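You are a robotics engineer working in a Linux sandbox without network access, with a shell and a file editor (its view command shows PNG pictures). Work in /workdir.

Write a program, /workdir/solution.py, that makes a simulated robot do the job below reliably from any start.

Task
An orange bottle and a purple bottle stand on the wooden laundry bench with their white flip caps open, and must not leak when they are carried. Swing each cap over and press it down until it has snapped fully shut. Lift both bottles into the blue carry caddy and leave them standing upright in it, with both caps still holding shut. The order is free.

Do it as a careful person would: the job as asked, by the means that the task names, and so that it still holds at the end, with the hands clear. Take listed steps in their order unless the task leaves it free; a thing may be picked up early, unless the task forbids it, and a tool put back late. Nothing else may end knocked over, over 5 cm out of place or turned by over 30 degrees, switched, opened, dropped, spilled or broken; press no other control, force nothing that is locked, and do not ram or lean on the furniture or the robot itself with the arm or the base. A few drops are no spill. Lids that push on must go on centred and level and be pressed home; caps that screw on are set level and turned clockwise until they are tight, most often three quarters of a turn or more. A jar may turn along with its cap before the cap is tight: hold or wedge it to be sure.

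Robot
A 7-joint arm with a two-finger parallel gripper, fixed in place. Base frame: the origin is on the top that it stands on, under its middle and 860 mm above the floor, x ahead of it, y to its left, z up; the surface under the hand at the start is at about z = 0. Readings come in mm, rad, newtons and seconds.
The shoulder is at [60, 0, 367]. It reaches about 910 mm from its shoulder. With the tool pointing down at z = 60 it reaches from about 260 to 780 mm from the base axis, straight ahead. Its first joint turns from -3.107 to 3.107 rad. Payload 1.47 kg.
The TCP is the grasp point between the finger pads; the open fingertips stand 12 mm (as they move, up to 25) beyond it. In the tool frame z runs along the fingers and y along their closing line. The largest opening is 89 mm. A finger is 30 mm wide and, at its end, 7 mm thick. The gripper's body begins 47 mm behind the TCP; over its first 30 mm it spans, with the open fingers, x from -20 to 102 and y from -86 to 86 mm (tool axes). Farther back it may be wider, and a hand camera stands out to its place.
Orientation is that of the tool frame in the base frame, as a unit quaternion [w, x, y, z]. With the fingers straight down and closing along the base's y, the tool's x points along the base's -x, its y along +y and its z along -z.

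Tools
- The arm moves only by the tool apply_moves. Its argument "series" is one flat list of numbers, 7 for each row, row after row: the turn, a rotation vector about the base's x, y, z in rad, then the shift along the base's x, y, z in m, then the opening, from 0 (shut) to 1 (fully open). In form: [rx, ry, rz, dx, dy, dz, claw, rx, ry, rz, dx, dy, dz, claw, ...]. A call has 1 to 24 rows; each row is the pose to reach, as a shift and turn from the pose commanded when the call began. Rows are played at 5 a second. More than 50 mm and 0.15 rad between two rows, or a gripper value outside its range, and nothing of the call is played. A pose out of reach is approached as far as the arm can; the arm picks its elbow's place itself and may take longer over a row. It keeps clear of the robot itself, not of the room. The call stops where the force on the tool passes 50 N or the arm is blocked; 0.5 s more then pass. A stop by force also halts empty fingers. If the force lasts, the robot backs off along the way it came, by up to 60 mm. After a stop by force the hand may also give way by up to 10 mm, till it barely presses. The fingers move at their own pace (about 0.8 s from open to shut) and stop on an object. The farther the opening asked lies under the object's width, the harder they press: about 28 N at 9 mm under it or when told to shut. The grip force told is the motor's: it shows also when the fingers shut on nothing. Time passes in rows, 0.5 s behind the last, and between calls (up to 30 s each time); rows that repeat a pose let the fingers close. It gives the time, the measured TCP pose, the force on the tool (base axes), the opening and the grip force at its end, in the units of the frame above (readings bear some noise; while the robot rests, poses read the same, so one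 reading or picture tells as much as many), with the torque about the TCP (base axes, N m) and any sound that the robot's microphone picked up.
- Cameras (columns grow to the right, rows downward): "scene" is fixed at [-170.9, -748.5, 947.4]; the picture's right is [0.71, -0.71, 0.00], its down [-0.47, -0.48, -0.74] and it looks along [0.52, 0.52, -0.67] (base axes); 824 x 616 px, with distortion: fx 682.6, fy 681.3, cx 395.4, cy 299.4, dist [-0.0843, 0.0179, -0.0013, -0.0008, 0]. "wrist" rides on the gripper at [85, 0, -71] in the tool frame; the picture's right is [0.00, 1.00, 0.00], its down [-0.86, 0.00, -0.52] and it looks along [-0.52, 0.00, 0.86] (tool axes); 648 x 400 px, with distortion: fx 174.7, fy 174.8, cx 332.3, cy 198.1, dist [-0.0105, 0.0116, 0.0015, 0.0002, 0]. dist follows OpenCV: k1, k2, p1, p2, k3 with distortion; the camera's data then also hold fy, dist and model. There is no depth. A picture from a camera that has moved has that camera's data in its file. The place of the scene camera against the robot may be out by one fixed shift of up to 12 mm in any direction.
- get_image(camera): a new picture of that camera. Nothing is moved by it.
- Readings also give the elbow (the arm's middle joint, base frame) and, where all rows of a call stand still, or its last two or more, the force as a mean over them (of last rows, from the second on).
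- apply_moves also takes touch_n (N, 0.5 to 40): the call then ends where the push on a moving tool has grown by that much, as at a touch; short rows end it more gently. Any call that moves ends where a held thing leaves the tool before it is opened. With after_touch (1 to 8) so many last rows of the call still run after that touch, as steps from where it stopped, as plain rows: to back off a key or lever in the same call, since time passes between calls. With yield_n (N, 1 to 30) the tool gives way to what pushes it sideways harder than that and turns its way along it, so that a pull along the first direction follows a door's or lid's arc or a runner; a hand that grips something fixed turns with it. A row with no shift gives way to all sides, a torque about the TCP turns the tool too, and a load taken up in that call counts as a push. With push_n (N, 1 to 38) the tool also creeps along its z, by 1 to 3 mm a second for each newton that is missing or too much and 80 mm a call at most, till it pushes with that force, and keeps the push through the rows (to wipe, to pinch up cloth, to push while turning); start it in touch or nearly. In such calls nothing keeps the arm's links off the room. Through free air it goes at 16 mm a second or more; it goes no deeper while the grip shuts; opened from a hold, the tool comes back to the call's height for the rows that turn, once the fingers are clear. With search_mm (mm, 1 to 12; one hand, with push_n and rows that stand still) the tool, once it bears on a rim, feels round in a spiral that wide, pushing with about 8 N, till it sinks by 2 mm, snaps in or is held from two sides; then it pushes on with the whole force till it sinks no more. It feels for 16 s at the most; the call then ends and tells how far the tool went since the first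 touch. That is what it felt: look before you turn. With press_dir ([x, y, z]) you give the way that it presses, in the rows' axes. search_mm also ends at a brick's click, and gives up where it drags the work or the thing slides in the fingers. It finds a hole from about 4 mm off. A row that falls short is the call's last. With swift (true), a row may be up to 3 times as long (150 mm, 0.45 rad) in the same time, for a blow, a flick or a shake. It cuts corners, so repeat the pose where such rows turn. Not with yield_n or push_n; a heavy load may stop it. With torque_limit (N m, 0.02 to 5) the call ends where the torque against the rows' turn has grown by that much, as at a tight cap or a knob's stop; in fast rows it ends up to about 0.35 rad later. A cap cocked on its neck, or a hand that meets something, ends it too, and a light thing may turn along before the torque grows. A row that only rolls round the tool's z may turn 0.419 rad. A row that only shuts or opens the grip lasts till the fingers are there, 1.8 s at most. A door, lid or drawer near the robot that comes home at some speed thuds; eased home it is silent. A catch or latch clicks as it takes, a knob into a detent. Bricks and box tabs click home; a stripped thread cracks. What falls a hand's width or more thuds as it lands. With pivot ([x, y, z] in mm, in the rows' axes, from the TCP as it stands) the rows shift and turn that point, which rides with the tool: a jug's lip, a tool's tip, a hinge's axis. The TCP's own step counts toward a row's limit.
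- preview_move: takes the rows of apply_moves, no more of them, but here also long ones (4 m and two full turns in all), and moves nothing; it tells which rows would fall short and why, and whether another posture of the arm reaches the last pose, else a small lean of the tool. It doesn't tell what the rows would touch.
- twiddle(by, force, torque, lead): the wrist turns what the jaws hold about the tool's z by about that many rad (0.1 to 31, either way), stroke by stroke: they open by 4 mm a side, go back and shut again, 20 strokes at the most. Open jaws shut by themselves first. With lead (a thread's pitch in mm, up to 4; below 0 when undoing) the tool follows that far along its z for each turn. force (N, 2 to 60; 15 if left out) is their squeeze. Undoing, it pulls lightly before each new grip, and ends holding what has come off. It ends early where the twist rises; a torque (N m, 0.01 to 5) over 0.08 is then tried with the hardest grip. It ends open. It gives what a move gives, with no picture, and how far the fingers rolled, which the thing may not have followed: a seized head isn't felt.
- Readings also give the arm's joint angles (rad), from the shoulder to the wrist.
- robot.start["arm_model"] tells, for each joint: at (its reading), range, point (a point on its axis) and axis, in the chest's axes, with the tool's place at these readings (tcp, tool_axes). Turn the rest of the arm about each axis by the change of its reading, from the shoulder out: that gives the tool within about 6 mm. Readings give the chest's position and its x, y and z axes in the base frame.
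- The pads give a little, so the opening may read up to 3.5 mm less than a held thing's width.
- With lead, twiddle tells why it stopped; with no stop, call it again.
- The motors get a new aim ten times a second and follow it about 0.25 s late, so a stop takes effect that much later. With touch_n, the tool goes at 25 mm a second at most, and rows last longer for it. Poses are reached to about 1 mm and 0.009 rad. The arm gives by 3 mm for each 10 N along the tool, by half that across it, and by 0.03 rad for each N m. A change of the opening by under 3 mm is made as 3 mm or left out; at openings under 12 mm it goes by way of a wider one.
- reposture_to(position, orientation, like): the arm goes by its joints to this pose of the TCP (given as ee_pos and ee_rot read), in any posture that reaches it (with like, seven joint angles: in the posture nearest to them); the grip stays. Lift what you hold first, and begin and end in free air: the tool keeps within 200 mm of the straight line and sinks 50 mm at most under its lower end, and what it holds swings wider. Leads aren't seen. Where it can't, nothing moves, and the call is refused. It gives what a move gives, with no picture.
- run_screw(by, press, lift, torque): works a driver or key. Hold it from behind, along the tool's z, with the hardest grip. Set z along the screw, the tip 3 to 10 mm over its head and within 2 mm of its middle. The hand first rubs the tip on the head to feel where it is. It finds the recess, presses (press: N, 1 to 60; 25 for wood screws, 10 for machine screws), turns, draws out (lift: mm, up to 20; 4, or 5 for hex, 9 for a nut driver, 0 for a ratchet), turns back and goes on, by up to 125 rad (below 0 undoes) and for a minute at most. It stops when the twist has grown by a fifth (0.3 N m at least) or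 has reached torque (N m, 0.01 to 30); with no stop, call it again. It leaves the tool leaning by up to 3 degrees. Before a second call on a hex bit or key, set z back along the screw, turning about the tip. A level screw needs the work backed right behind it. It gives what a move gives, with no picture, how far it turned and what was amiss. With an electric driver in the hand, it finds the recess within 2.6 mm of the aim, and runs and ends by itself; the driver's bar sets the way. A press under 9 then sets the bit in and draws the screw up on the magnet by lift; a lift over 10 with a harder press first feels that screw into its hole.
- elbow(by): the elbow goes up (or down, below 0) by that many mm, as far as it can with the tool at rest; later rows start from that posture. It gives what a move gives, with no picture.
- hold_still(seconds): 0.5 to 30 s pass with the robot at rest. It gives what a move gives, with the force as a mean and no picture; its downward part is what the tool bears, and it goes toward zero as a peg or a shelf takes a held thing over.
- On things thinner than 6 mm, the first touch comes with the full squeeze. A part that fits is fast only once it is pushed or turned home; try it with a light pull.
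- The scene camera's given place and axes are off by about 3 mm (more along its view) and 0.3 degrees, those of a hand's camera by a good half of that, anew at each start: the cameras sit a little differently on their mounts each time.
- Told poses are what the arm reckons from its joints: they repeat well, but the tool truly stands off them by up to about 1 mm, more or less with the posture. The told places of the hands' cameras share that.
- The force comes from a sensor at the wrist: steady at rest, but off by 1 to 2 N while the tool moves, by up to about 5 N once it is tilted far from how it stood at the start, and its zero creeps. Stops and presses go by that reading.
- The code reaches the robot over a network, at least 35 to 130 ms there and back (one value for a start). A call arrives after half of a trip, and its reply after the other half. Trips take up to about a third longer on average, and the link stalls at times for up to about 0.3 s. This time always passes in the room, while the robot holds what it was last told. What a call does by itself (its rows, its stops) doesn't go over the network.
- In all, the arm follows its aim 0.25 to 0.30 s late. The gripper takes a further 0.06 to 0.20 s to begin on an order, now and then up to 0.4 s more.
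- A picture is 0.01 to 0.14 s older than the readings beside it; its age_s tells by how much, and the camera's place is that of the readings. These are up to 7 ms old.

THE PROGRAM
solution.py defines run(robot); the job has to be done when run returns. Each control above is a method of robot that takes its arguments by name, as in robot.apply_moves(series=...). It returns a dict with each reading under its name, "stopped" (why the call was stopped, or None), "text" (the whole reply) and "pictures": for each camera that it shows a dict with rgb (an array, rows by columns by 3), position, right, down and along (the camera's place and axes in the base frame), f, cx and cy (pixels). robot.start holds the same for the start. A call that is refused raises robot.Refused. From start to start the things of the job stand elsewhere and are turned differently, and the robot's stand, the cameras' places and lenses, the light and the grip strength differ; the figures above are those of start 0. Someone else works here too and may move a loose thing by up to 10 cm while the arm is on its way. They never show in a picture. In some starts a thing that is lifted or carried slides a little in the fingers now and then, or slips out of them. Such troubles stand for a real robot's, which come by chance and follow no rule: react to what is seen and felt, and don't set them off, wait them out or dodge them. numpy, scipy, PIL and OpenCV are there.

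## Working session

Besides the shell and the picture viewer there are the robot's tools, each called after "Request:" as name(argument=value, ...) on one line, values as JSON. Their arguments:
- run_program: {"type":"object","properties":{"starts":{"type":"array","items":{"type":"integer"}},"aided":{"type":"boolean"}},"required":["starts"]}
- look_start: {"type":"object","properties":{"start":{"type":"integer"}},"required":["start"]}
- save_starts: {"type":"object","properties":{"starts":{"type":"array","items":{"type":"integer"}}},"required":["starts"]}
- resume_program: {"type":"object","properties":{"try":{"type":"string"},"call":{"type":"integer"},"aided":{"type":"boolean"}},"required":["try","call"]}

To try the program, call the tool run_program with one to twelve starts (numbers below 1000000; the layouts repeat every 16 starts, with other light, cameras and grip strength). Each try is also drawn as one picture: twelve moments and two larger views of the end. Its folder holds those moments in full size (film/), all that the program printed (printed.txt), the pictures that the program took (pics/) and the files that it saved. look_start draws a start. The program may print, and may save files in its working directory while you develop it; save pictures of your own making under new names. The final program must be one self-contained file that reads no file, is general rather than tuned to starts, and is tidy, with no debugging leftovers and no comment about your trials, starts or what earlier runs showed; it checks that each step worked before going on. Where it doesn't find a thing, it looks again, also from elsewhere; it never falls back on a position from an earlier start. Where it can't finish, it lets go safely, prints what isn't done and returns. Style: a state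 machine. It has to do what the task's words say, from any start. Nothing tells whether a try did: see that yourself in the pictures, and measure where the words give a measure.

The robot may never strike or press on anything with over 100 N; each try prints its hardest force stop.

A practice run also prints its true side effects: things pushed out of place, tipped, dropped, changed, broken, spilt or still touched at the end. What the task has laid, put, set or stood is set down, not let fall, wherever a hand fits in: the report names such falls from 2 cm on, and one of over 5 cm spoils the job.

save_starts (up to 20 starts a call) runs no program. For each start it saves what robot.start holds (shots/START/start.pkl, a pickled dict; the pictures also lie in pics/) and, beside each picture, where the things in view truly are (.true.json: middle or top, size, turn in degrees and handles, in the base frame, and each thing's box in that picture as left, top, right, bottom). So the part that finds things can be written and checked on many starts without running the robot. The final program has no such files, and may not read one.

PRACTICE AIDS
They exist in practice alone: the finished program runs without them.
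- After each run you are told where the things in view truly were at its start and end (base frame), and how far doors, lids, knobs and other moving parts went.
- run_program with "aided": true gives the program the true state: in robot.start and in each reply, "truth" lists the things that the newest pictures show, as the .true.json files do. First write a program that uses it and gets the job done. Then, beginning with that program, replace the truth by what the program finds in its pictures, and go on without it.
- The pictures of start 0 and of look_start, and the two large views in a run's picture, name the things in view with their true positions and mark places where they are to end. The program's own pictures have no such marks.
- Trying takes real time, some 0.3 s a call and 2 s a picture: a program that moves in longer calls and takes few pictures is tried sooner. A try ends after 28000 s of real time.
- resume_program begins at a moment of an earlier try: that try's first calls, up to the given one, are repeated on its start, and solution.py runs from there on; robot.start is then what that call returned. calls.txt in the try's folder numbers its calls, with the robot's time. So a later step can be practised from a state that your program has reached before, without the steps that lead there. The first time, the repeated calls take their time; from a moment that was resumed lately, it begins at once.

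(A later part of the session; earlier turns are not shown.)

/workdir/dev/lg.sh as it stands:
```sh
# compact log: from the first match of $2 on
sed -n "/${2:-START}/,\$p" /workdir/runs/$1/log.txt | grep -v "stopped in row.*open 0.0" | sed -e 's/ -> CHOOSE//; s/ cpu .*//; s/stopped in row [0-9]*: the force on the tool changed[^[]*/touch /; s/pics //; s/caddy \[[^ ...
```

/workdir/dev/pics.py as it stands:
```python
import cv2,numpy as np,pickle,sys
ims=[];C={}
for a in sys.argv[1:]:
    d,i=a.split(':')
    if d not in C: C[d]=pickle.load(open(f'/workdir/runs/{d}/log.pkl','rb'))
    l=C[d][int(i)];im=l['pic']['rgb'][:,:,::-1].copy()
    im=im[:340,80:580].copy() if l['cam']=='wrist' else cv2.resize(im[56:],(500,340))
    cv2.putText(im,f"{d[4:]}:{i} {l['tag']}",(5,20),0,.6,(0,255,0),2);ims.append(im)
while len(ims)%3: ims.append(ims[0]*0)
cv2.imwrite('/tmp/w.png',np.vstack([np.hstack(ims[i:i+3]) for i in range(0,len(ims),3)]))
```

Request:
run_program(starts=[80,81,82,83,84,85,86,87,88,89,90,91], aided=true)

```text
start 80: the program ran to its end; ended at 131 s after 89 calls; force stops 0; side effects: none; picture: runs/030_start80/film.png
truly, at the start (base frame, mm): collar gel flip cap middle [170.0, -202.0, 149.0], turned to 70.0 degrees (shut 0.0, open 150.0); brush rinse flip cap middle [309.0, -326.0, 139.0], turned to 70.0 degrees (shut 0.0, open 150.0); collar gel bottle middle [175.0, -187.0, 66.0], turned 163.0 degrees; carry caddy middle [498.0, -508.0, 105.0], turned -35.0 degrees; brush rinse bottle middle [324.0, -330.0, 61.0], turned 78.0 degrees
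truly, at the end (base frame, mm): collar gel flip cap middle [376.0, -493.0, 140.0], turned to -0.0 degrees (shut 0.0, open 150.0); brush rinse flip cap middle [451.0, -407.0, 130.0], turned to -0.0 degrees (shut 0.0, open 150.0); collar gel bottle middle [376.0, -493.0, 70.0], turned 88.0 degrees; carry caddy middle [498.0, -508.0, 105.0], turned -35.0 degrees; brush rinse bottle middle [451.0, -407.0, 65.0], turned 53.0 degrees; rechargeable battery middle [499.0, -194.0, 25.0], turned -45.0 degrees; rechargeable battery middle [537.0, -212.0, 25.0], turned -45.0 degrees; electric toothbrush head middle [743.0, -282.0, 205.0], turned to -0.0 degrees (shut 0.0, open 360.0); rechargeable battery middle [481.0, -156.0, 25.0], turned -45.0 degrees; electric toothbrush button middle [739.0, -286.0, 90.0], slid to -0.0 (shut 0.0, open 3.0); electric toothbrush middle [750.0, -276.0, 105.0], turned -45.0 degrees; bobbin middle [728.0, -445.0, 6.0], turned -45.0 degrees; mouth guard middle [318.0, -64.0, 5.0], turned -45.0 degrees; battery charger contact lid middle [619.0, -46.0, 70.0], turned to -0.0 degrees (shut 0.0, open 160.0)
truly, parts that move: collar gel flip cap turns from 0 (shut) to 150 (open) degrees: 70 at the start, 0 to 70 on the way, -0 at the end; brush rinse flip cap turns from 0 (shut) to 150 (open) degrees: 70 at the start, -0 to 70 on the way, -0 at the end; electric toothbrush head turns from 0 (shut) to 360 (open) degrees: -0 at the start, -0 to -0 on the way, -0 at the end; electric toothbrush button slides from 0 (shut) to 3 (open) mm: -0 at the start, -0 to -0 on the way, -0 at the end; battery charger contact lid turns from 0 (shut) to 160 (open) degrees: -0 at the start, -0 to -0 on the way, -0 at the end; ultraviolet steriliser start button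 slides from 0 (shut) to 3 (open) mm: -0 at the start, -0 to -0 on the way, -0 at the end; laundry bench middle top drawer slides from 0 (shut) to 390 (open) mm: 0 at the start, 0 to 0 on the way, 0 at the end; laundry bench left top drawer slides from 0 (shut) to 390 (open) mm: 0 at the start, 0 to 0 on the way, 0 at the end

start 81: the program ran to its end; ended at 118 s after 82 calls; force stops 0; side effects: none; picture: runs/030_start81/film.png
truly, at the start (base frame, mm): collar gel flip cap middle [369.0, 147.0, 149.0], turned to 70.0 degrees (shut 0.0, open 150.0); brush rinse flip cap middle [294.0, -92.0, 139.0], turned to 70.0 degrees (shut 0.0, open 150.0); collar gel bottle middle [365.0, 162.0, 66.0], turned -166.0 degrees; carry caddy middle [704.0, 18.0, 105.0], turned 179.0 degrees; brush rinse bottle middle [280.0, -99.0, 61.0], turned -63.0 degrees; rechargeable battery middle [450.0, 230.0, 25.0], turned 0.0 degrees; mouth guard middle [270.0, 180.0, 5.0], turned 0.0 degrees; rechargeable battery middle [490.0, 215.0, 25.0], turned 0.0 degrees
truly, at the end (base frame, mm): collar gel flip cap middle [596.0, 84.0, 140.0], turned to -0.0 degrees (shut 0.0, open 150.0); brush rinse flip cap middle [593.0, -40.0, 130.0], turned to -0.0 degrees (shut 0.0, open 150.0); collar gel bottle middle [596.0, 84.0, 70.0], turned -124.0 degrees; carry caddy middle [704.0, 18.0, 105.0], turned 179.0 degrees; brush rinse bottle middle [593.0, -40.0, 65.0], turned -64.0 degrees; electric toothbrush head middle [725.0, 326.0, 205.0], turned to -0.0 degrees (shut 0.0, open 360.0); rechargeable battery middle [530.0, 230.0, 25.0], turned 0.0 degrees; rechargeable battery middle [490.0, 215.0, 25.0], turned 0.0 degrees; rechargeable battery middle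 [450.0, 230.0, 25.0], turned 0.0 degrees; electric toothbrush button middle [725.0, 321.0, 90.0], slid to -0.0 (shut 0.0, open 3.0); electric toothbrush middle [725.0, 335.0, 105.0], turned 0.0 degrees; battery charger contact lid middle [470.0, 405.0, 70.0], turned to -0.0 degrees (shut 0.0, open 160.0); bobbin middle [820.0, 270.0, 6.0], turned 0.0 degrees; toothbrush charger middle [640.0, 400.0, 21.0], turned 0.0 degrees; thread reel middle [900.0, 200.0, 22.0], turned 0.0 degrees; battery charger middle [470.0, 402.0, 36.0], turned 0.0 degrees
truly, parts that move: collar gel flip cap turns from 0 (shut) to 150 (open) degrees: 70 at the start, 0 to 70 on the way, -0 at the end; brush rinse flip cap turns from 0 (shut) to 150 (open) degrees: 70 at the start, 0 to 70 on the way, -0 at the end; electric toothbrush head turns from 0 (shut) to 360 (open) degrees: -0 at the start, -0 to -0 on the way, -0 at the end; electric toothbrush button slides from 0 (shut) to 3 (open) mm: -0 at the start, -0 to -0 on the way, -0 at the end; ultraviolet steriliser start button slides from 0 (shut) to 3 (open) mm: -0 at the start, -0 to -0 on the way, -0 at the end; battery charger contact lid turns from 0 (shut) to 160 (open) degrees: -0 at the start, -0 to -0 on the way, -0 at the end; ultraviolet steriliser lid turns from 0 (shut) to 100 (open) degrees: -0 at the start, -0 to -0 on the way, -0 at the end; laundry bench middle top drawer slides from 0 (shut) to 390 (open) mm: 0 at the start, 0 to 0 on the way, 0 at the end

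start 82: the program ran to its end; ended at 126 s after 86 calls; force stops 0; side effects: none; picture: runs/030_start82/film.png
truly, at the start (base frame, mm): collar gel flip cap middle [455.0, 172.0, 149.0], turned to 70.0 degrees (shut 0.0, open 150.0); brush rinse flip cap middle [455.0, -13.0, 139.0], turned to 70.0 degrees (shut 0.0, open 150.0); collar gel bottle middle [440.0, 168.0, 66.0], turned -74.0 degrees; carry caddy middle [760.0, 5.0, 105.0], turned 0.0 degrees; brush rinse bottle middle [469.0, -6.0, 61.0], turned 117.0 degrees; guard tabs jar middle [340.0, 590.0, 418.0], turned 10.0 degrees; electric toothbrush head middle [725.0, 326.0, 205.0], turned to -0.0 degrees (shut 0.0, open 360.0); battery charger contact lid middle [470.0, 405.0, 70.0], turned to -0.0 degrees (shut 0.0, open 160.0); rechargeable battery middle [450.0, 230.0, 25.0], turned 0.0 degrees; rechargeable battery middle [490.0, 215.0, 25.0], turned 0.0 degrees; ultraviolet steriliser start button middle [290.0, 357.0, 40.0], slid to -0.0 (shut 0.0, open 3.0); rechargeable battery middle [530.0, 230.0, 25.0], turned 0.0 degrees
truly, at the end (base frame, mm): collar gel flip cap middle [654.0, 66.0, 140.0], turned to -0.0 degrees (shut 0.0, open 150.0); brush rinse flip cap middle [652.0, -49.0, 130.0], turned to -0.0 degrees (shut 0.0, open 150.0); collar gel bottle middle [654.0, 66.0, 70.0], turned -90.0 degrees; carry caddy middle [760.0, 5.0, 105.0], turned 0.0 degrees; brush rinse bottle middle [652.0, -49.0, 65.0], turned 122.0 degrees; rechargeable battery middle [530.0, 230.0, 25.0], turned 0.0 degrees; rechargeable battery middle [490.0, 215.0, 25.0], turned 0.0 degrees; electric toothbrush head middle [725.0, 326.0, 205.0], turned to -0.0 degrees (shut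 0.0, open 360.0); electric toothbrush button middle [725.0, 321.0, 90.0], slid to -0.0 (shut 0.0, open 3.0)
truly, parts that move: collar gel flip cap turns from 0 (shut) to 150 (open) degrees: 70 at the start, 0 to 70 on the way, -0 at the end; brush rinse flip cap turns from 0 (shut) to 150 (open) degrees: 70 at the start, 0 to 70 on the way, -0 at the end; electric toothbrush head turns from 0 (shut) to 360 (open) degrees: -0 at the start, -0 to -0 on the way, -0 at the end; battery charger contact lid turns from 0 (shut) to 160 (open) degrees: -0 at the start, -0 to -0 on the way, -0 at the end; ultraviolet steriliser start button slides from 0 (shut) to 3 (open) mm: -0 at the start, -0 to -0 on the way, -0 at the end; electric toothbrush button slides from 0 (shut) to 3 (open) mm: -0 at the start, -0 to -0 on the way, -0 at the end; laundry bench middle top drawer slides from 0 (shut) to 390 (open) mm: 0 at the start, 0 to 0 on the way, 0 at the end

start 83: the program ran to its end; ended at 129 s after 86 calls; force stops 0; side effects: none; picture: runs/030_start83/film.png
truly, at the start (base frame, mm): collar gel flip cap middle [416.0, -58.0, 149.0], turned to 70.0 degrees (shut 0.0, open 150.0); brush rinse flip cap middle [549.0, 96.0, 139.0], turned to 70.0 degrees (shut 0.0, open 150.0); collar gel bottle middle [430.0, -63.0, 66.0], turned 72.0 degrees; carry caddy middle [810.0, 5.0, 105.0], turned 0.0 degrees; brush rinse bottle middle [536.0, 87.0, 61.0], turned -56.0 degrees
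truly, at the end (base frame, mm): collar gel flip cap middle [703.0, 65.0, 140.0], turned to -0.0 degrees (shut 0.0, open 150.0); brush rinse flip cap middle [704.0, -51.0, 130.0], turned to -0.0 degrees (shut 0.0, open 150.0); collar gel bottle middle [703.0, 65.0, 70.0], turned 90.0 degrees; carry caddy middle [810.0, 5.0, 105.0], turned 0.0 degrees; brush rinse bottle middle [704.0, -51.0, 65.0], turned -83.0 degrees; rechargeable battery middle [580.0, 230.0, 25.0], turned 0.0 degrees; rechargeable battery middle [540.0, 215.0, 25.0], turned 0.0 degrees; electric toothbrush head middle [775.0, 326.0, 205.0], turned to -0.0 degrees (shut 0.0, open 360.0); rechargeable battery middle [500.0, 230.0, 25.0], turned 0.0 degrees; electric toothbrush button middle [775.0, 321.0, 90.0], slid to -0.0 (shut 0.0, open 3.0)
truly, parts that move: collar gel flip cap turns from 0 (shut) to 150 (open) degrees: 70 at the start, 0 to 70 on the way, -0 at the end; brush rinse flip cap turns from 0 (shut) to 150 (open) degrees: 70 at the start, 0 to 70 on the way, -0 at the end; electric toothbrush head turns from 0 (shut) to 360 (open) degrees: -0 at the start, -0 to -0 on the way, -0 at the end; electric toothbrush button slides from 0 (shut) to 3 (open) mm: -0 at the start, -0 to -0 on the way, -0 at the end; battery charger contact lid turns from 0 (shut) to 160 (open) degrees: -0 at the start, -0 to -0 on the way, -0 at the end; ultraviolet steriliser start button slides from 0 (shut) to 3 (open) mm: -0 at the start, -0 to -0 on the way, -0 at the end; laundry bench middle top drawer slides from 0 (shut) to 390 (open) mm: 0 at the start, 0 to 0 on the way, 0 at the end

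start 84: the program ran to its end; ended at 143 s after 101 calls; force stops 0; side effects: brush rinse was dropped, not set down; brush rinse bottle was let fall 8 cm into its place; picture: runs/030_start84/film.png
truly, at the start (base frame, mm): collar gel flip cap middle [307.0, 84.0, 149.0], turned to 70.0 degrees (shut 0.0, open 150.0); brush rinse flip cap middle [384.0, -32.0, 139.0], turned to 70.0 degrees (shut 0.0, open 150.0); collar gel bottle middle [308.0, 69.0, 66.0], turned 2.0 degrees; carry caddy middle [806.0, -11.0, 105.0], turned -95.0 degrees; brush rinse bottle middle [394.0, -21.0, 61.0], turned 139.0 degrees
truly, at the end (base frame, mm): collar gel flip cap middle [744.0, -111.0, 140.0], turned to -0.0 degrees (shut 0.0, open 150.0); brush rinse flip cap middle [768.0, 75.0, 130.0], turned to -0.0 degrees (shut 0.0, open 150.0); collar gel bottle middle [744.0, -111.0, 70.0], turned -37.0 degrees; carry caddy middle [809.0, -11.0, 105.0], turned -96.0 degrees; brush rinse bottle middle [768.0, 75.0, 65.0], turned -145.0 degrees; electric toothbrush head middle [875.0, 326.0, 205.0], turned to -0.0 degrees (shut 0.0, open 360.0); rechargeable battery middle [680.0, 230.0, 25.0], turned 0.0 degrees; rechargeable battery middle [640.0, 215.0, 25.0], turned 0.0 degrees; rechargeable battery middle [600.0, 230.0, 25.0], turned 0.0 degrees; electric toothbrush button middle [875.0, 321.0, 90.0], slid to -0.0 (shut 0.0, open 3.0); electric toothbrush middle [875.0, 335.0, 105.0], turned 0.0 degrees; bobbin middle [980.0, 200.0, 6.0], turned 0.0 degrees; battery charger contact lid middle [620.0, 405.0, 70.0], turned to -0.0 degrees (shut 0.0, open 160.0); bobbin middle [970.0, 270.0, 6.0], turned 0.0 degrees; toothbrush charger middle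 [790.0, 400.0, 21.0], turned 0.0 degrees; mouth guard middle [420.0, 180.0, 5.0], turned 0.0 degrees
truly, parts that move: collar gel flip cap turns from 0 (shut) to 150 (open) degrees: 70 at the start, 0 to 70 on the way, -0 at the end; brush rinse flip cap turns from 0 (shut) to 150 (open) degrees: 70 at the start, 0 to 70 on the way, -0 at the end; electric toothbrush head turns from 0 (shut) to 360 (open) degrees: -0 at the start, -0 to -0 on the way, -0 at the end; electric toothbrush button slides from 0 (shut) to 3 (open) mm: -0 at the start, -0 to -0 on the way, -0 at the end; ultraviolet steriliser start button slides from 0 (shut) to 3 (open) mm: -0 at the start, -0 to -0 on the way, -0 at the end; laundry bench left top drawer slides from 0 (shut) to 390 (open) mm: 0 at the start, 0 to 0 on the way, 0 at the end; ultraviolet steriliser lid turns from 0 (shut) to 100 (open) degrees: -0 at the start, -0 to -0 on the way, -0 at the end; ultrasonic cleaner start button slides from 0 (shut) to 3 (open) mm: -0 at the start, -0 to -0 on the way, -0 at the end

start 85: the program ran to its end; ended at 141 s after 111 calls; force stops 0; side effects: none; picture: runs/030_start85/film.png
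truly, at the start (base frame, mm): collar gel flip cap middle [259.0, 92.0, 149.0], turned to 70.0 degrees (shut 0.0, open 150.0); brush rinse flip cap middle [760.0, 247.0, 139.0], turned to 70.0 degrees (shut 0.0, open 150.0); collar gel bottle middle [273.0, 99.0, 66.0], turned 116.0 degrees; carry caddy middle [884.0, 32.0, 105.0], turned 0.0 degrees; brush rinse bottle middle [747.0, 239.0, 61.0], turned -58.0 degrees
truly, at the end (base frame, mm): collar gel flip cap middle [763.0, -33.0, 140.0], turned to -0.0 degrees (shut 0.0, open 150.0); brush rinse flip cap middle [781.0, 104.0, 130.0], turned to -0.0 degrees (shut 0.0, open 150.0); collar gel bottle middle [763.0, -33.0, 70.0], turned 90.0 degrees; carry caddy middle [884.0, 33.0, 105.0], turned 0.0 degrees; brush rinse bottle middle [781.0, 104.0, 65.0], turned -152.0 degrees; electric toothbrush head middle [875.0, 326.0, 205.0], turned to -0.0 degrees (shut 0.0, open 360.0); rechargeable battery middle [680.0, 230.0, 25.0], turned 0.0 degrees; rechargeable battery middle [640.0, 215.0, 25.0], turned 0.0 degrees; electric toothbrush button middle [875.0, 321.0, 90.0], slid to -0.0 (shut 0.0, open 3.0); rechargeable battery middle [600.0, 230.0, 25.0], turned 0.0 degrees; electric toothbrush middle [875.0, 335.0, 105.0], turned 0.0 degrees; bobbin middle [980.0, 200.0, 6.0], turned 0.0 degrees; battery charger contact lid middle [620.0, 405.0, 70.0], turned to -0.0 degrees (shut 0.0, open 160.0); toothbrush charger middle [790.0, 400.0, 21.0], turned 0.0 degrees; bobbin middle [970.0, 270.0, 6.0], turned 0.0 degrees; battery charger middle [620.0, 402.0, 36.0], turned 0.0 degrees
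truly, parts that move: collar gel flip cap turns from 0 (shut) to 150 (open) degrees: 70 at the start, 0 to 70 on the way, -0 at the end; brush rinse flip cap turns from 0 (shut) to 150 (open) degrees: 70 at the start, -0 to 70 on the way, -0 at the end; electric toothbrush head turns from 0 (shut) to 360 (open) degrees: -0 at the start, -0 to -0 on the way, -0 at the end; electric toothbrush button slides from 0 (shut) to 3 (open) mm: -0 at the start, -0 to -0 on the way, -0 at the end; battery charger contact lid turns from 0 (shut) to 160 (open) degrees: -0 at the start, -0 to -0 on the way, -0 at the end; ultraviolet steriliser start button slides from 0 (shut) to 3 (open) mm: -0 at the start, -0 to -0 on the way, -0 at the end; ultrasonic cleaner start button slides from 0 (shut) to 3 (open) mm: -0 at the start, -0 to -0 on the way, -0 at the end; ultraviolet steriliser lid turns from 0 (shut) to 100 (open) degrees: -0 at the start, -0 to -0 on the way, -0 at the end

start 86: the program ran to its end; ended at 202 s after 145 calls; force stops 0; side effects: collar gel tipped; picture: runs/030_start86/film.png
truly, at the start (base frame, mm): collar gel flip cap middle [367.0, 179.0, 149.0], turned to 70.0 degrees (shut 0.0, open 150.0); brush rinse flip cap middle [302.0, -4.0, 139.0], turned to 70.0 degrees (shut 0.0, open 150.0); collar gel bottle middle [382.0, 178.0, 66.0], turned 85.0 degrees; carry caddy middle [760.0, 5.0, 105.0], turned 0.0 degrees; brush rinse bottle middle [296.0, -18.0, 61.0], turned -23.0 degrees
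truly, at the end (base frame, mm): collar gel flip cap middle [610.0, 83.0, 24.0], turned to 0.0 degrees (shut 0.0, open 150.0); brush rinse flip cap middle [652.0, -49.0, 130.0], turned to -0.0 degrees (shut 0.0, open 150.0); collar gel bottle middle [680.0, 75.0, 24.0], turned 83.0 degrees; carry caddy middle [759.0, 5.0, 105.0], turned 0.0 degrees; brush rinse bottle middle [652.0, -49.0, 65.0], turned -60.0 degrees; rechargeable battery middle [530.0, 230.0, 25.0], turned 0.0 degrees; rechargeable battery middle [490.0, 215.0, 25.0], turned 0.0 degrees; electric toothbrush head middle [725.0, 326.0, 205.0], turned to -0.0 degrees (shut 0.0, open 360.0); rechargeable battery middle [450.0, 230.0, 25.0], turned 0.0 degrees; electric toothbrush button middle [725.0, 321.0, 90.0], slid to -0.0 (shut 0.0, open 3.0)
truly, parts that move: collar gel flip cap turns from 0 (shut) to 150 (open) degrees: 70 at the start, 0 to 70 on the way, 0 at the end; brush rinse flip cap turns from 0 (shut) to 150 (open) degrees: 70 at the start, 0 to 70 on the way, -0 at the end; electric toothbrush head turns from 0 (shut) to 360 (open) degrees: -0 at the start, -0 to -0 on the way, -0 at the end; electric toothbrush button slides from 0 (shut) to 3 (open) mm: -0 at the start, -0 to -0 on the way, -0 at the end; ultraviolet steriliser start button slides from 0 (shut) to 3 (open) mm: -0 at the start, -0 to -0 on the way, -0 at the end; battery charger contact lid turns from 0 (shut) to 160 (open) degrees: -0 at the start, -0 to -0 on the way, -0 at the end; ultraviolet steriliser lid turns from 0 (shut) to 100 (open) degrees: -0 at the start, -0 to -0 on the way, -0 at the end; laundry bench middle top drawer slides from 0 (shut) to 390 (open) mm: 0 at the start, 0 to 0 on the way, 0 at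 the end
Not done: the orange bottle is not known to have its cap snapped shut and is not upright.

start 87: the program ran to its end; ended at 148 s after 90 calls; force stops 0; side effects: none; picture: runs/030_start87/film.png
truly, at the start (base frame, mm): collar gel flip cap middle [229.0, 92.0, 149.0], turned to 70.0 degrees (shut 0.0, open 150.0); brush rinse flip cap middle [502.0, 9.0, 139.0], turned to 70.0 degrees (shut 0.0, open 150.0); collar gel bottle middle [233.0, 77.0, 66.0], turned 15.0 degrees; carry caddy middle [891.0, -40.0, 105.0], turned 3.0 degrees; brush rinse bottle middle [489.0, 1.0, 61.0], turned -60.0 degrees
truly, at the end (base frame, mm): collar gel flip cap middle [787.0, -108.0, 140.0], turned to -0.0 degrees (shut 0.0, open 150.0); brush rinse flip cap middle [794.0, 13.0, 130.0], turned to -0.0 degrees (shut 0.0, open 150.0); collar gel bottle middle [787.0, -108.0, 70.0], turned -135.0 degrees; carry caddy middle [891.0, -40.0, 105.0], turned 3.0 degrees; brush rinse bottle middle [794.0, 13.0, 65.0], turned 118.0 degrees; electric toothbrush head middle [825.0, 326.0, 205.0], turned to -0.0 degrees (shut 0.0, open 360.0); rechargeable battery middle [630.0, 230.0, 25.0], turned 0.0 degrees; electric toothbrush button middle [825.0, 321.0, 90.0], slid to -0.0 (shut 0.0, open 3.0); rechargeable battery middle [590.0, 215.0, 25.0], turned 0.0 degrees; bobbin middle [930.0, 200.0, 6.0], turned 0.0 degrees; electric toothbrush middle [825.0, 335.0, 105.0], turned 0.0 degrees; rechargeable battery middle [550.0, 230.0, 25.0], turned 0.0 degrees; thread reel middle [1000.0, 200.0, 22.0], turned 0.0 degrees; bobbin middle [920.0, 270.0, 6.0], turned 0.0 degrees; thread reel middle [990.0, 280.0, 22.0], turned 0.0 degrees
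truly, parts that move: collar gel flip cap turns from 0 (shut) to 150 (open) degrees: 70 at the start, -0 to 70 on the way, -0 at the end; brush rinse flip cap turns from 0 (shut) to 150 (open) degrees: 70 at the start, 0 to 70 on the way, -0 at the end; electric toothbrush head turns from 0 (shut) to 360 (open) degrees: -0 at the start, -0 to -0 on the way, -0 at the end; electric toothbrush button slides from 0 (shut) to 3 (open) mm: -0 at the start, -0 to -0 on the way, -0 at the end; ultraviolet steriliser start button slides from 0 (shut) to 3 (open) mm: -0 at the start, -0 to -0 on the way, -0 at the end; battery charger contact lid turns from 0 (shut) to 160 (open) degrees: -0 at the start, -0 to -0 on the way, -0 at the end; laundry bench middle top drawer slides from 0 (shut) to 390 (open) mm: 0 at the start, 0 to 0 on the way, 0 at the end; ultrasonic cleaner start button slides from 0 (shut) to 3 (open) mm: -0 at the start, -0 to -0 on the way, -0 at the end

start 88: the program ran to its end; ended at 167 s after 110 calls; force stops 0; side effects: none; picture: runs/030_start88/film.png
truly, at the start (base frame, mm): collar gel flip cap middle [366.0, 55.0, 149.0], turned to 70.0 degrees (shut 0.0, open 150.0); brush rinse flip cap middle [315.0, -68.0, 139.0], turned to 70.0 degrees (shut 0.0, open 150.0); collar gel bottle middle [367.0, 70.0, 66.0], turned 177.0 degrees; carry caddy middle [760.0, 5.0, 105.0], turned 0.0 degrees; brush rinse bottle middle [321.0, -82.0, 61.0], turned 24.0 degrees; guard tabs jar middle [340.0, 590.0, 418.0], turned 10.0 degrees; rechargeable battery middle [450.0, 230.0, 25.0], turned 0.0 degrees; rechargeable battery middle [490.0, 215.0, 25.0], turned 0.0 degrees; electric toothbrush head middle [725.0,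 326.0, 205.0], turned to -0.0 degrees (shut 0.0, open 360.0)
truly, at the end (base frame, mm): collar gel flip cap middle [656.0, 68.0, 140.0], turned to -0.0 degrees (shut 0.0, open 150.0); brush rinse flip cap middle [653.0, -49.0, 130.0], turned to -0.0 degrees (shut 0.0, open 150.0); collar gel bottle middle [656.0, 68.0, 70.0], turned -123.0 degrees; carry caddy middle [760.0, 5.0, 105.0], turned 0.0 degrees; brush rinse bottle middle [653.0, -49.0, 65.0], turned -63.0 degrees; electric toothbrush head middle [725.0, 326.0, 205.0], turned to -0.0 degrees (shut 0.0, open 360.0); electric toothbrush button middle [725.0, 321.0, 90.0], slid to -0.0 (shut 0.0, open 3.0); rechargeable battery middle [530.0, 230.0, 25.0], turned 0.0 degrees; rechargeable battery middle [490.0, 215.0, 25.0], turned 0.0 degrees; electric toothbrush middle [725.0, 335.0, 105.0], turned 0.0 degrees; bobbin middle [830.0, 200.0, 6.0], turned 0.0 degrees; rechargeable battery middle [450.0, 230.0, 25.0], turned 0.0 degrees; bobbin middle [820.0, 270.0, 6.0], turned 0.0 degrees; thread reel middle [900.0, 200.0, 22.0], turned 0.0 degrees; thread reel middle [890.0, 280.0, 22.0], turned 0.0 degrees; toothbrush charger middle [640.0, 400.0, 21.0], turned 0.0 degrees
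truly, parts that move: collar gel flip cap turns from 0 (shut) to 150 (open) degrees: 70 at the start, 0 to 70 on the way, -0 at the end; brush rinse flip cap turns from 0 (shut) to 150 (open) degrees: 70 at the start, 0 to 70 on the way, -0 at the end; electric toothbrush head turns from 0 (shut) to 360 (open) degrees: -0 at the start, -0 to -0 on the way, -0 at the end; electric toothbrush button slides from 0 (shut) to 3 (open) mm: -0 at the start, -0 to -0 on the way, -0 at the end; ultraviolet steriliser start button slides from 0 (shut) to 3 (open) mm: -0 at the start, -0 to -0 on the way, -0 at the end; battery charger contact lid turns from 0 (shut) to 160 (open) degrees: -0 at the start, -0 to -0 on the way, -0 at the end; ultraviolet steriliser lid turns from 0 (shut) to 100 (open) degrees: -0 at the start, -0 to -0 on the way, -0 at the end; laundry bench middle top drawer slides from 0 (shut) to 390 (open) mm: 0 at the start, 0 to 0 on the way, 0 at the end

start 89: the program ran to its end; ended at 135 s after 89 calls; force stops 0; side effects: none; picture: runs/030_start89/film.png
truly, at the start (base frame, mm): collar gel flip cap middle [127.0, -217.0, 149.0], turned to 70.0 degrees (shut 0.0, open 150.0); brush rinse flip cap middle [185.0, -307.0, 139.0], turned to 70.0 degrees (shut 0.0, open 150.0); collar gel bottle middle [127.0, -202.0, 66.0], turned -180.0 degrees; carry caddy middle [512.0, -502.0, 105.0], turned 128.0 degrees; brush rinse bottle middle [195.0, -319.0, 61.0], turned 40.0 degrees
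truly, at the end (base frame, mm): collar gel flip cap middle [498.0, -381.0, 140.0], turned to -0.0 degrees (shut 0.0, open 150.0); brush rinse flip cap middle [407.0, -450.0, 130.0], turned to -0.0 degrees (shut 0.0, open 150.0); collar gel bottle middle [498.0, -381.0, 70.0], turned -156.0 degrees; carry caddy middle [512.0, -502.0, 105.0], turned 128.0 degrees; brush rinse bottle middle [407.0, -450.0, 65.0], turned 58.0 degrees; rechargeable battery middle [534.0, -230.0, 25.0], turned -45.0 degrees; rechargeable battery middle [573.0, -247.0, 25.0], turned -45.0 degrees; rechargeable battery middle [516.0, -191.0, 25.0], turned -45.0 degrees; mouth guard middle [353.0, -99.0, 5.0], turned -45.0 degrees
truly, parts that move: collar gel flip cap turns from 0 (shut) to 150 (open) degrees: 70 at the start, 0 to 70 on the way, -0 at the end; brush rinse flip cap turns from 0 (shut) to 150 (open) degrees: 70 at the start, -0 to 70 on the way, -0 at the end; ultraviolet steriliser start button slides from 0 (shut) to 3 (open) mm: -0 at the start, -0 to -0 on the way, -0 at the end; electric toothbrush head turns from 0 (shut) to 360 (open) degrees: -0 at the start, -0 to -0 on the way, -0 at the end; electric toothbrush button slides from 0 (shut) to 3 (open) mm: -0 at the start, -0 to -0 on the way, -0 at the end; laundry bench left top drawer slides from 0 (shut) to 390 (open) mm: 0 at the start, 0 to 0 on the way, 0 at the end; laundry bench middle top drawer slides from 0 (shut) to 390 (open) mm: 0 at the start, 0 to 0 on the way, 0 at the end; battery charger contact lid turns from 0 (shut) to 160 (open) degrees: -0 at the start, -0 to -0 on the way, -0 at the end

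start 90: the program ran to its end; ended at 257 s after 172 calls; force stops 0; side effects: none; picture: runs/030_start90/film.png
truly, at the start (base frame, mm): collar gel flip cap middle [105.0, -198.0, 149.0], turned to 70.0 degrees (shut 0.0, open 150.0); brush rinse flip cap middle [265.0, -415.0, 139.0], turned to 70.0 degrees (shut 0.0, open 150.0); collar gel bottle middle [119.0, -192.0, 66.0], turned 111.0 degrees; carry caddy middle [577.0, -569.0, 105.0], turned -45.0 degrees; brush rinse bottle middle [270.0, -429.0, 61.0], turned 18.0 degrees; electric toothbrush head middle [778.0, -318.0, 205.0], turned to -0.0 degrees (shut 0.0, open 360.0); rechargeable battery middle [534.0, -230.0, 25.0], turned -45.0 degrees; rechargeable battery middle [516.0, -191.0, 25.0], turned -45.0 degrees
truly, at the end (base frame, mm): collar gel flip cap middle [449.0, -526.0, 140.0], turned to 0.1 degrees (shut 0.0, open 150.0); brush rinse flip cap middle [542.0, -449.0, 130.0], turned to -0.0 degrees (shut 0.0, open 150.0); collar gel bottle middle [449.0, -526.0, 70.0], turned 73.0 degrees; carry caddy middle [577.0, -569.0, 105.0], turned -45.0 degrees; brush rinse bottle middle [542.0, -449.0, 65.0], turned 30.0 degrees; electric toothbrush head middle [778.0, -318.0, 205.0], turned to -0.0 degrees (shut 0.0, open 360.0); rechargeable battery middle [573.0, -247.0, 25.0], turned -45.0 degrees; rechargeable battery middle [534.0, -230.0, 25.0], turned -45.0 degrees; electric toothbrush button middle [775.0, -321.0, 90.0], slid to -0.0 (shut 0.0, open 3.0); rechargeable battery middle [516.0, -191.0, 25.0], turned -45.0 degrees; electric toothbrush middle [785.0, -311.0, 105.0], turned -45.0 degrees; bobbin middle [764.0, -481.0, 6.0], turned -45.0 degrees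; bobbin middle [806.0, -424.0, 6.0], turned -45.0 degrees; thread reel middle [813.0, -530.0, 22.0], turned -45.0 degrees; battery charger contact lid middle [654.0, -81.0, 70.0], turned to -0.0 degrees (shut 0.0, open 160.0); toothbrush charger middle [771.0, -205.0, 21.0], turned -45.0 degrees
truly, parts that move: collar gel flip cap turns from 0 (shut) to 150 (open) degrees: 70 at the start, 0 to 70 on the way, 0.1 at the end; brush rinse flip cap turns from 0 (shut) to 150 (open) degrees: 70 at the start, 0 to 70 on the way, -0 at the end; electric toothbrush head turns from 0 (shut) to 360 (open) degrees: -0 at the start, -0 to -0 on the way, -0 at the end; electric toothbrush button slides from 0 (shut) to 3 (open) mm: -0 at the start, -0 to -0 on the way, -0 at the end; laundry bench middle top drawer slides from 0 (shut) to 390 (open) mm: 0 at the start, 0 to 0 on the way, 0 at the end; laundry bench left top drawer slides from 0 (shut) to 390 (open) mm: 0 at the start, 0 to 0 on the way, 0 at the end; ultraviolet steriliser start button slides from 0 (shut) to 3 (open) mm: -0 at the start, -0 to -0 on the way, -0 at the end; battery charger contact lid turns from 0 (shut) to 160 (open) degrees: -0 at the start, -0 to -0 on the way, -0 at the end

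start 91: the program ran to its end; ended at 216 s after 142 calls; force stops 0; side effects: none; picture: runs/030_start91/film.png
truly, at the start (base frame, mm): collar gel flip cap middle [534.0, 107.0, 149.0], turned to 70.0 degrees (shut 0.0, open 150.0); brush rinse flip cap middle [602.0, -44.0, 139.0], turned to 70.0 degrees (shut 0.0, open 150.0); collar gel bottle middle [548.0, 102.0, 66.0], turned 72.0 degrees; carry caddy middle [860.0, 5.0, 105.0], turned 0.0 degrees; brush rinse bottle middle [611.0, -32.0, 61.0], turned 145.0 degrees; guard tabs jar middle [440.0, 590.0, 418.0], turned 10.0 degrees; silver dip jar middle [170.0, 590.0, 418.0], turned 12.0 degrees; ultraviolet steriliser lid middle [300.0, 439.0, 88.0], turned to -0.0 degrees (shut 0.0, open 100.0); ultraviolet steriliser start button middle [390.0, 357.0, 40.0], slid to -0.0 (shut 0.0, open 3.0)
truly, at the end (base frame, mm): collar gel flip cap middle [753.0, 67.0, 140.0], turned to -0.0 degrees (shut 0.0, open 150.0); brush rinse flip cap middle [763.0, -50.0, 130.0], turned to -0.0 degrees (shut 0.0, open 150.0); collar gel bottle middle [753.0, 67.0, 70.0], turned 105.0 degrees; carry caddy middle [860.0, 5.0, 105.0], turned 0.0 degrees; brush rinse bottle middle [763.0, -50.0, 65.0], turned 68.0 degrees; electric toothbrush head middle [825.0, 326.0, 205.0], turned to -0.0 degrees (shut 0.0, open 360.0); rechargeable battery middle [630.0, 230.0, 25.0], turned 0.0 degrees; rechargeable battery middle [590.0, 215.0, 25.0], turned 0.0 degrees; rechargeable battery middle [550.0, 230.0, 25.0], turned 0.0 degrees; bobbin middle [930.0, 200.0, 6.0], turned 0.0 degrees
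truly, parts that move: collar gel flip cap turns from 0 (shut) to 150 (open) degrees: 70 at the start, 0 to 70 on the way, -0 at the end; brush rinse flip cap turns from 0 (shut) to 150 (open) degrees: 70 at the start, 0 to 70 on the way, -0 at the end; ultraviolet steriliser lid turns from 0 (shut) to 100 (open) degrees: -0 at the start, -0 to -0 on the way, -0 at the end; ultraviolet steriliser start button slides from 0 (shut) to 3 (open) mm: -0 at the start, -0 to -0 on the way, -0 at the end; electric toothbrush head turns from 0 (shut) to 360 (open) degrees: -0 at the start, -0 to -0 on the way, -0 at the end; electric toothbrush button slides from 0 (shut) to 3 (open) mm: -0 at the start, -0 to -0 on the way, -0 at the end; laundry bench middle top drawer slides from 0 (shut) to 390 (open) mm: 0 at the start, 0 to 0 on the way, 0 at the end; battery charger contact lid turns from 0 (shut) to 160 (open) degrees: -0 at the start, -0 to -0 on the way, -0 at the end
```

```bash
cd /workdir/dev; for s in 84 86; do echo == $s; sh lg.sh 030_start$s GRIP | head -34; done; grep -h -E "left the tool|open 3[2-6]" ../runs/030*/log.txt | cut -c1-60,90-200 | head -30
```

```text
== 84
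66.0 GRIP [10, 11] lean 20 purple [395.3 -22. 61. ] yaw 138 flap 0 up S err [ 0.3 -1. ] -1 -> CARRY
71.3 . [607.6 67.3 143.4] open 40.0
73.3 stopped in row 7: the held thing left the tool; the commanded pose is z 250.4 F [0.8, -0.4, -0.1] open 24.1
73.3 CARRY lean 20 cerr [2.5 0.8] -0.4 purple [395.3 -22. 61. ] yaw 138 flap 0 up S -> PUT_BACK
74.3 . [756. 102.7 260.8] open 24.1
76.4 . [755.7 102.5 259.7] open 88.8
76.4 PUT_BACK lean 20 purple [756. 102.6 61. ] yaw 0 flap 0 up S err [361. 123.6] 41
78.1 MEASURE_CADDY [12] lean 30 cerr [2.1 0.9] 0.3 purple [759.2 103. 61. ] yaw -0 flap 0 up S err [-8.8 28. ] -37
79.6 INSPECT [13] lean 20 purple [769.7 75. 65. ] yaw -139 flap 0 up S err [ 1.7 -0. ] 4
89.9 FOLD_CAP [14] lean 30 purple [768.9 75. 65. ] yaw -139 flap 0 up S err [ 0.9 -0. ] 4 -> PRESS_CAP
98.6 INSPECT [15] lean 20 purple [769.9 75. 65. ] yaw -146 flap 0 up S err [ 1.9 -0. ] -1
102.8 INSPECT [16] lean 0 orange [308.9 69.3 66. ] yaw 2 flap 0 up S err [0.9 0.3] 0
109.1 UNWIND lean 0 orange [308.9 69.3 66. ] yaw 2 flap 0 up S err [0.9 0.3] 0
121.6 GRIP [17, 18] lean 10 orange [308.9 69.7 66. ] yaw 4 flap 0 up S err [0.9 0.7] 2 -> CARRY
126.6 . [606.5 -13.2 155.2] open 40.0
128.8 . [ 742.9 -112.5 259.6] open 40.0
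130.5 . [ 743.7 -111.2 171.5] open 40.0
134.0 touch z 111.5 F [0.0, -0.2, -2.1] open 40.0
135.4 . [ 744.5 -112. 111.4] open 52.5
136.8 . [ 743.6 -111.7 186.1] open 52.5
136.8 CARRY [19] lean 10 cerr [2.1 0.9] 0.3 orange [ 745.4 -112.6 70. ] yaw -35 flap 0 up S
138.6 INSPECT [20] lean 20 orange [ 745.4 -112.1 70. ] yaw -39 flap 0 up S err [ 1.4 -1.1] -2
141.0 INSPECT [21] lean 20 purple [769.9 75. 65. ] yaw -144 flap 0 up S err [ 1.9 -0. ] 1
142.6 FINISH lean 20 purple [769.9 75. 65. ] yaw -144 flap 0 up S err [ 1.9 -0. ] 1 -> DONE
== 86
65.4 GRIP [9, 10] lean -20 orange [381. 176.9 66. ] yaw 82 flap 0 up S err [-1. -1.1] -3 -> CARRY
69.8 . [507.2 102.5 156.6] open 40.0
71.8 . [653.4 65.6 260.3] open 40.0
73.2 stopped in row 4: the held thing left the tool; the commanded pose is ['heard: thud'] z 180.5 F [0.1, -0.8, 0.5] open 24.1
73.2 CARRY [11] lean -20 cerr [1.3 3.7] 0.0 orange [381. 176.9 66. ] yaw 82 flap 0 up S -> PUT_BACK
74.4 . [652.5 66.1 260.1] open 24.1
76.4 . [652.8 66. 260.1] open 88.9
76.4 PUT_BACK lean -20 orange [652.7 66. 66. ] yaw 0 flap 0 up S err [-1.3 -1. ] -63
79.3 MEASURE_CADDY [12] lean 30 cerr [1.9 2.5] 1.1 orange [651.2 62.6 66. ] yaw 1 flap 0 up S err [ 17.2 -24.4] -80
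81.9 INSPECT [13] lean 20 orange [633.4 87.5 68.1] yaw -101 flap 0 TIP34 S err [-0.6 0.5] -2
84.6 INSPECT [14] lean -0 orange [634.2 88. 68.4] yaw -99 flap 0 TIP34 S err [0.2 1. ] 0
101.3 RIGHT [15] lean 0 orange [670.3 82.8 74.9] yaw -99 flap 0 TIP34 S err [36.3 -4.2] 0
102.8 INSPECT [16] lean -0 orange [640.2 86.6 65.8] yaw -101 flap 0 TIP39 S err [-1.8 -0.4] -1
117.7 RIGHT [17] lean 0 orange [642.2 86.6 72.8] yaw -102 flap 0 TIP38 S err [ 0.2 -0.4] -2
121.1 INSPECT [18] lean -0 orange [682.3 75.1 36.5] yaw -96 flap 0 TIP78 S err [2.3 0.1] 1
123.4 INSPECT [19] lean 0 orange [682.3 75.8 32.2] yaw -97 flap 0 TIP82 S err [2.3 0.8] 0
123.4 STAND_UP lean 0 orange [682.3 75.8 32.2] yaw -97 flap 0 TIP82 S err [2.3 0.8] 0
127.6 INSPECT [20] lean -0 purple [296.8 -17.8 61. ] yaw -25 flap 0 up S err [-1.2 0.2] -2
140.0 GRIP [21, 22] lean -20 purple [296.8 -17.1 61. ] yaw -27 flap 0 up S err [-1.2 0.9] -4 -> CARRY
143.7 stopped in row 5: the held thing left the tool; the commanded pose is z 124.1 F [-1.6, -1.3, -0.3] open 24.5
143.7 CARRY lean -21 cerr [1.9 2.5] 1.1 purple [296.8 -17.1 61. ] yaw -27 flap 0 up S -> PUT_BACK
145.3 . [400.8 -31.9 260.5] open 24.5
147.1 . [400.7 -31.8 260.2] open 88.9
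147.1 PUT_BACK lean -21 purple [400.8 -31.6 61. ] yaw 0 flap 0 up S err [102.8 -13.6] 23
149.7 MEASURE_CADDY [23] lean 30 cerr [1.6 4.2] 0.3 purple [400.8 -31.6 61. ] yaw 0 flap 0 up S err [93.8 -8.6] 21
152.7 INSPECT [24] lean 0 purple [305.2 -23.1 61. ] yaw -17 flap 0 up S err [-1.8 -0.1] 4
154.5 INSPECT [25] lean -0 purple [305.9 -23.4 61. ] yaw -22 flap 0 up S err [-1.1 -0.4] -1
163.7 FOLD_CAP [26] lean -0 purple [306.6 -22.6 61. ] yaw -22 flap 0 up S err [-0.4 0.4] -1 -> PRESS_CAP
171.1 INSPECT [27] lean -0 purple [306.6 -23. 61. ] yaw -22 flap 0 up S err [-0.4 -0. ] -1
183.2 GRIP [28, 29] lean -20 purple [305.5 -23. 61. ] yaw -22 flap 0 up S err [-1.5 -0. ] -1 -> CARRY
187.8 . [511.1 -47.5 144.8] open 40.0
189.8 . [651.6 -49.1 250. ] open 37.4
191.3 . [654. -48.5 162.9] open 37.4
194.5 touch z 106.2 F [-1.1, -1.0, -2.2] open 37.4
73.3      stopped in row 7: the held thing left the tool; th.4 F [0.8, -0.4, -0.1] open 24.1
80.7      . [736.  225.  182.3] open 33.5
82.5      . [775.  107.6 285.9] open 33.5
89.8      stopped in row 21: the force on the tool changed b.6 F [-0.1, -0.3, -1.4] open 33.5
73.2      stopped in row 4: the held thing left the tool; th thud'] z 180.5 F [0.1, -0.8, 0.5] open 24.1
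143.7      stopped in row 5: the held thing left the tool; t4.1 F [-1.6, -1.3, -0.3] open 24.5
107.8      . [503.6 -48.6 143.5] open 35.6
109.8      . [504.  -48.5 108.1] open 35.6
112.2      . [ 343.5 -446.3  156. ] open 33.5
113.5      stopped in row 2: the force on the tool changed b9.7 F [-0.2, -0.1, -2.6] open 33.5
154.7      . [ 356.7 -457.4  156.8] open 34.4
156.3      stopped in row 3: the force on the tool changed b5.1 F [-0.1, -0.1, -3.0] open 34.4
197.4      stopped in row 4: the held thing left the tool; t9.1 F [0.1, 0.2, -0.9] open 23.6
238.1      . [ 365.6 -465.4  188.9] open 33.5
240.3      . [ 446.9 -525.6  294.1] open 33.5
247.6      stopped in row 20: the force on the tool changed 5.7 F [0.2, -0.2, -1.5] open 33.5
75.9      . [614.8 -55.6 144.9] open 33.6
77.7      stopped in row 4: the force on the tool changed by.7 F [-0.2, 0.3, -2.1] open 33.6
155.7      . [609.9  92.8 154.6] open 34.0
156.8      stopped in row 2: the force on the tool changed b4.7 F [-0.1, -0.2, 0.3] open 34.0
```

```bash
cd /workdir/dev; export OPENBLAS_NUM_THREADS=1; for r in 015_start5 016_start9 016_start10 016_start13 016_start16; do echo == $r; sh lg.sh $r | grep -v "^[0-9.]* \. " | grep -A1 -E "TIP[1-6]" | grep -v "^--" | cut -c1-110 | head -9; done; python pics.py 030_start86:13 030_start86:14 030_start86:15 030_start86:16 030_start86:17 030_start86:18
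```

```text
== 015_start5
91.4 SEARCH [1] lean 30 orange [748.3 -4.4 72.7] yaw -126 flap 0 TIP22 err [-3.7 9.6] 3
91.4 SEARCH [2] lean 30 purple [741.5 252.1 61. ] yaw -59 flap 0 up err [-5.5 13.1] -1
125.6 INSPECT [6] lean 35 orange [749.2 -12.3 72.9] yaw -126 flap 0 TIP19 err [-2.8 1.7] 3
137.3 RIGHT lean 15 orange [766.5 -25.4 72.9] yaw -126 flap 0 TIP19 err [ 14.5 -11.4] 3
139.8 INSPECT [7] lean 20 orange [772.1 -28.2 70. ] yaw 51 flap 14 up err [ 0.1 -0.2] -0
== 016_start9
83.4 SEARCH [14, 15] lean 30 orange [ 485.1 -349.8 72.8] yaw -144 flap 0 TIP21 err [0.1 0.2] 1
88.7 INSPECT [16] lean -0 orange [ 484.9 -347.6 72.9] yaw -144 flap 0 TIP19 err [-0.1 2.4] 1
101.0 RIGHT lean -0 orange [ 498.1 -364.9 72.9] yaw -144 flap 0 TIP19 err [ 13.1 -14.9] 1
104.6 INSPECT [17] lean 20 orange [ 500.9 -369. 70. ] yaw -146 flap 13 up err [-0.1 1. ] -0
153.3 SEARCH [26] lean 30 purple [ 408.5 -399.2 73.8] yaw -141 flap 0 TIP27 err [26.5 24.8] -11
157.4 INSPECT [27] lean -0 purple [ 379.7 -422.1 65. ] yaw -124 flap 44 up err [-2.3 1.9] 6
== 016_start10
81.5 SEARCH [14] lean 30 orange [ 561.9 -382.3 78.2] yaw -171 flap 0 TIP27 err [17.9 34.7] -7
86.1 INSPECT [15] lean 0 orange [ 536.4 -418. 71.7] yaw -176 flap 0 TIP28 err [-7.6 -1. ] -12
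101.5 RIGHT lean 0 orange [ 539.4 -448.4 71.7] yaw -176 flap 0 TIP28 err [ -4.6 -31.4] -12
104.6 INSPECT [16] lean -0 orange [ 552.9 -464.4 70. ] yaw -167 flap 10 up err [-0.1 -0.4] -6
154.5 SEARCH [25] lean 30 purple [ 472.8 -566.5 65.8] yaw -58 flap 0 TIP34 err [-27.2 27.5] 77
158.7 INSPECT [26] lean 20 purple [ 499.1 -594.5 32.1] yaw 45 flap 0 TIP82 err [-0.9 -0.5] 0
== 016_start13
81.6 SEARCH [16] lean 30 orange [727.8 -7.3 73. ] yaw 27 flap 0 TIP17 err [-34.2 7.7] -89
85.6 INSPECT [17] lean -0 orange [740.8 -24.2 70. ] yaw -101 flap 47 up err [-21.2 -9.2] -37
120.5 SEARCH [26, 27] lean 30 purple [ 985.7 -196.1 62.6] yaw -115 flap 0 TIP31 err [ 407.7 -174.1] -62
120.5 reach index None of 0
120.5 INSPECT lean 30 purple [ 985.7 -196.1 62.6] yaw -115 flap 0 TIP31 err [ 407.7 -174.1] -62
120.5 reach index None of 0
120.5 INSPECT lean 30 purple [ 985.7 -196.1 62.6] yaw -115 flap 0 TIP31 err [ 407.7 -174.1] -62
120.5 reach index None of 0
120.5 INSPECT lean 30 purple [ 985.7 -196.1 62.6] yaw -115 flap 0 TIP31 err [ 407.7 -174.1] -62
== 016_start16
86.0 INSPECT [15] lean 0 orange [ 403.2 -365.1 72.2] yaw 146 flap 0 TIP25 err [-29.8 1.9] -70
89.3 INSPECT [16] lean 0 orange [ 430.2 -362.6 72.9] yaw -141 flap 0 TIP20 err [-2.8 4.4] 3
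101.8 RIGHT lean 0 orange [ 444.2 -380. 72.9] yaw -141 flap 0 TIP20 err [ 11.2 -13. ] 3
105.6 INSPECT [17] lean 0 orange [ 451.4 -391.5 70. ] yaw -141 flap 7 up err [-1.6 2.5] 5
151.2 SEARCH [26, 27] lean 30 purple [ 360.1 -492.9 63.5] yaw -61 flap 0 TIP40 err [-0.9 -0.9] -4
155.2 INSPECT [28] lean 0 purple [ 358.6 -493.1 61.9] yaw -60 flap 0 TIP44 err [-2.4 -1.1] -3
155.2 reach index None of 0
155.2 GRIP lean 0 purple [ 358.6 -493.1 61.9] yaw -60 flap 0 TIP44 err [-2.4 -1.1] -3
155.2 reach index None of 0
```

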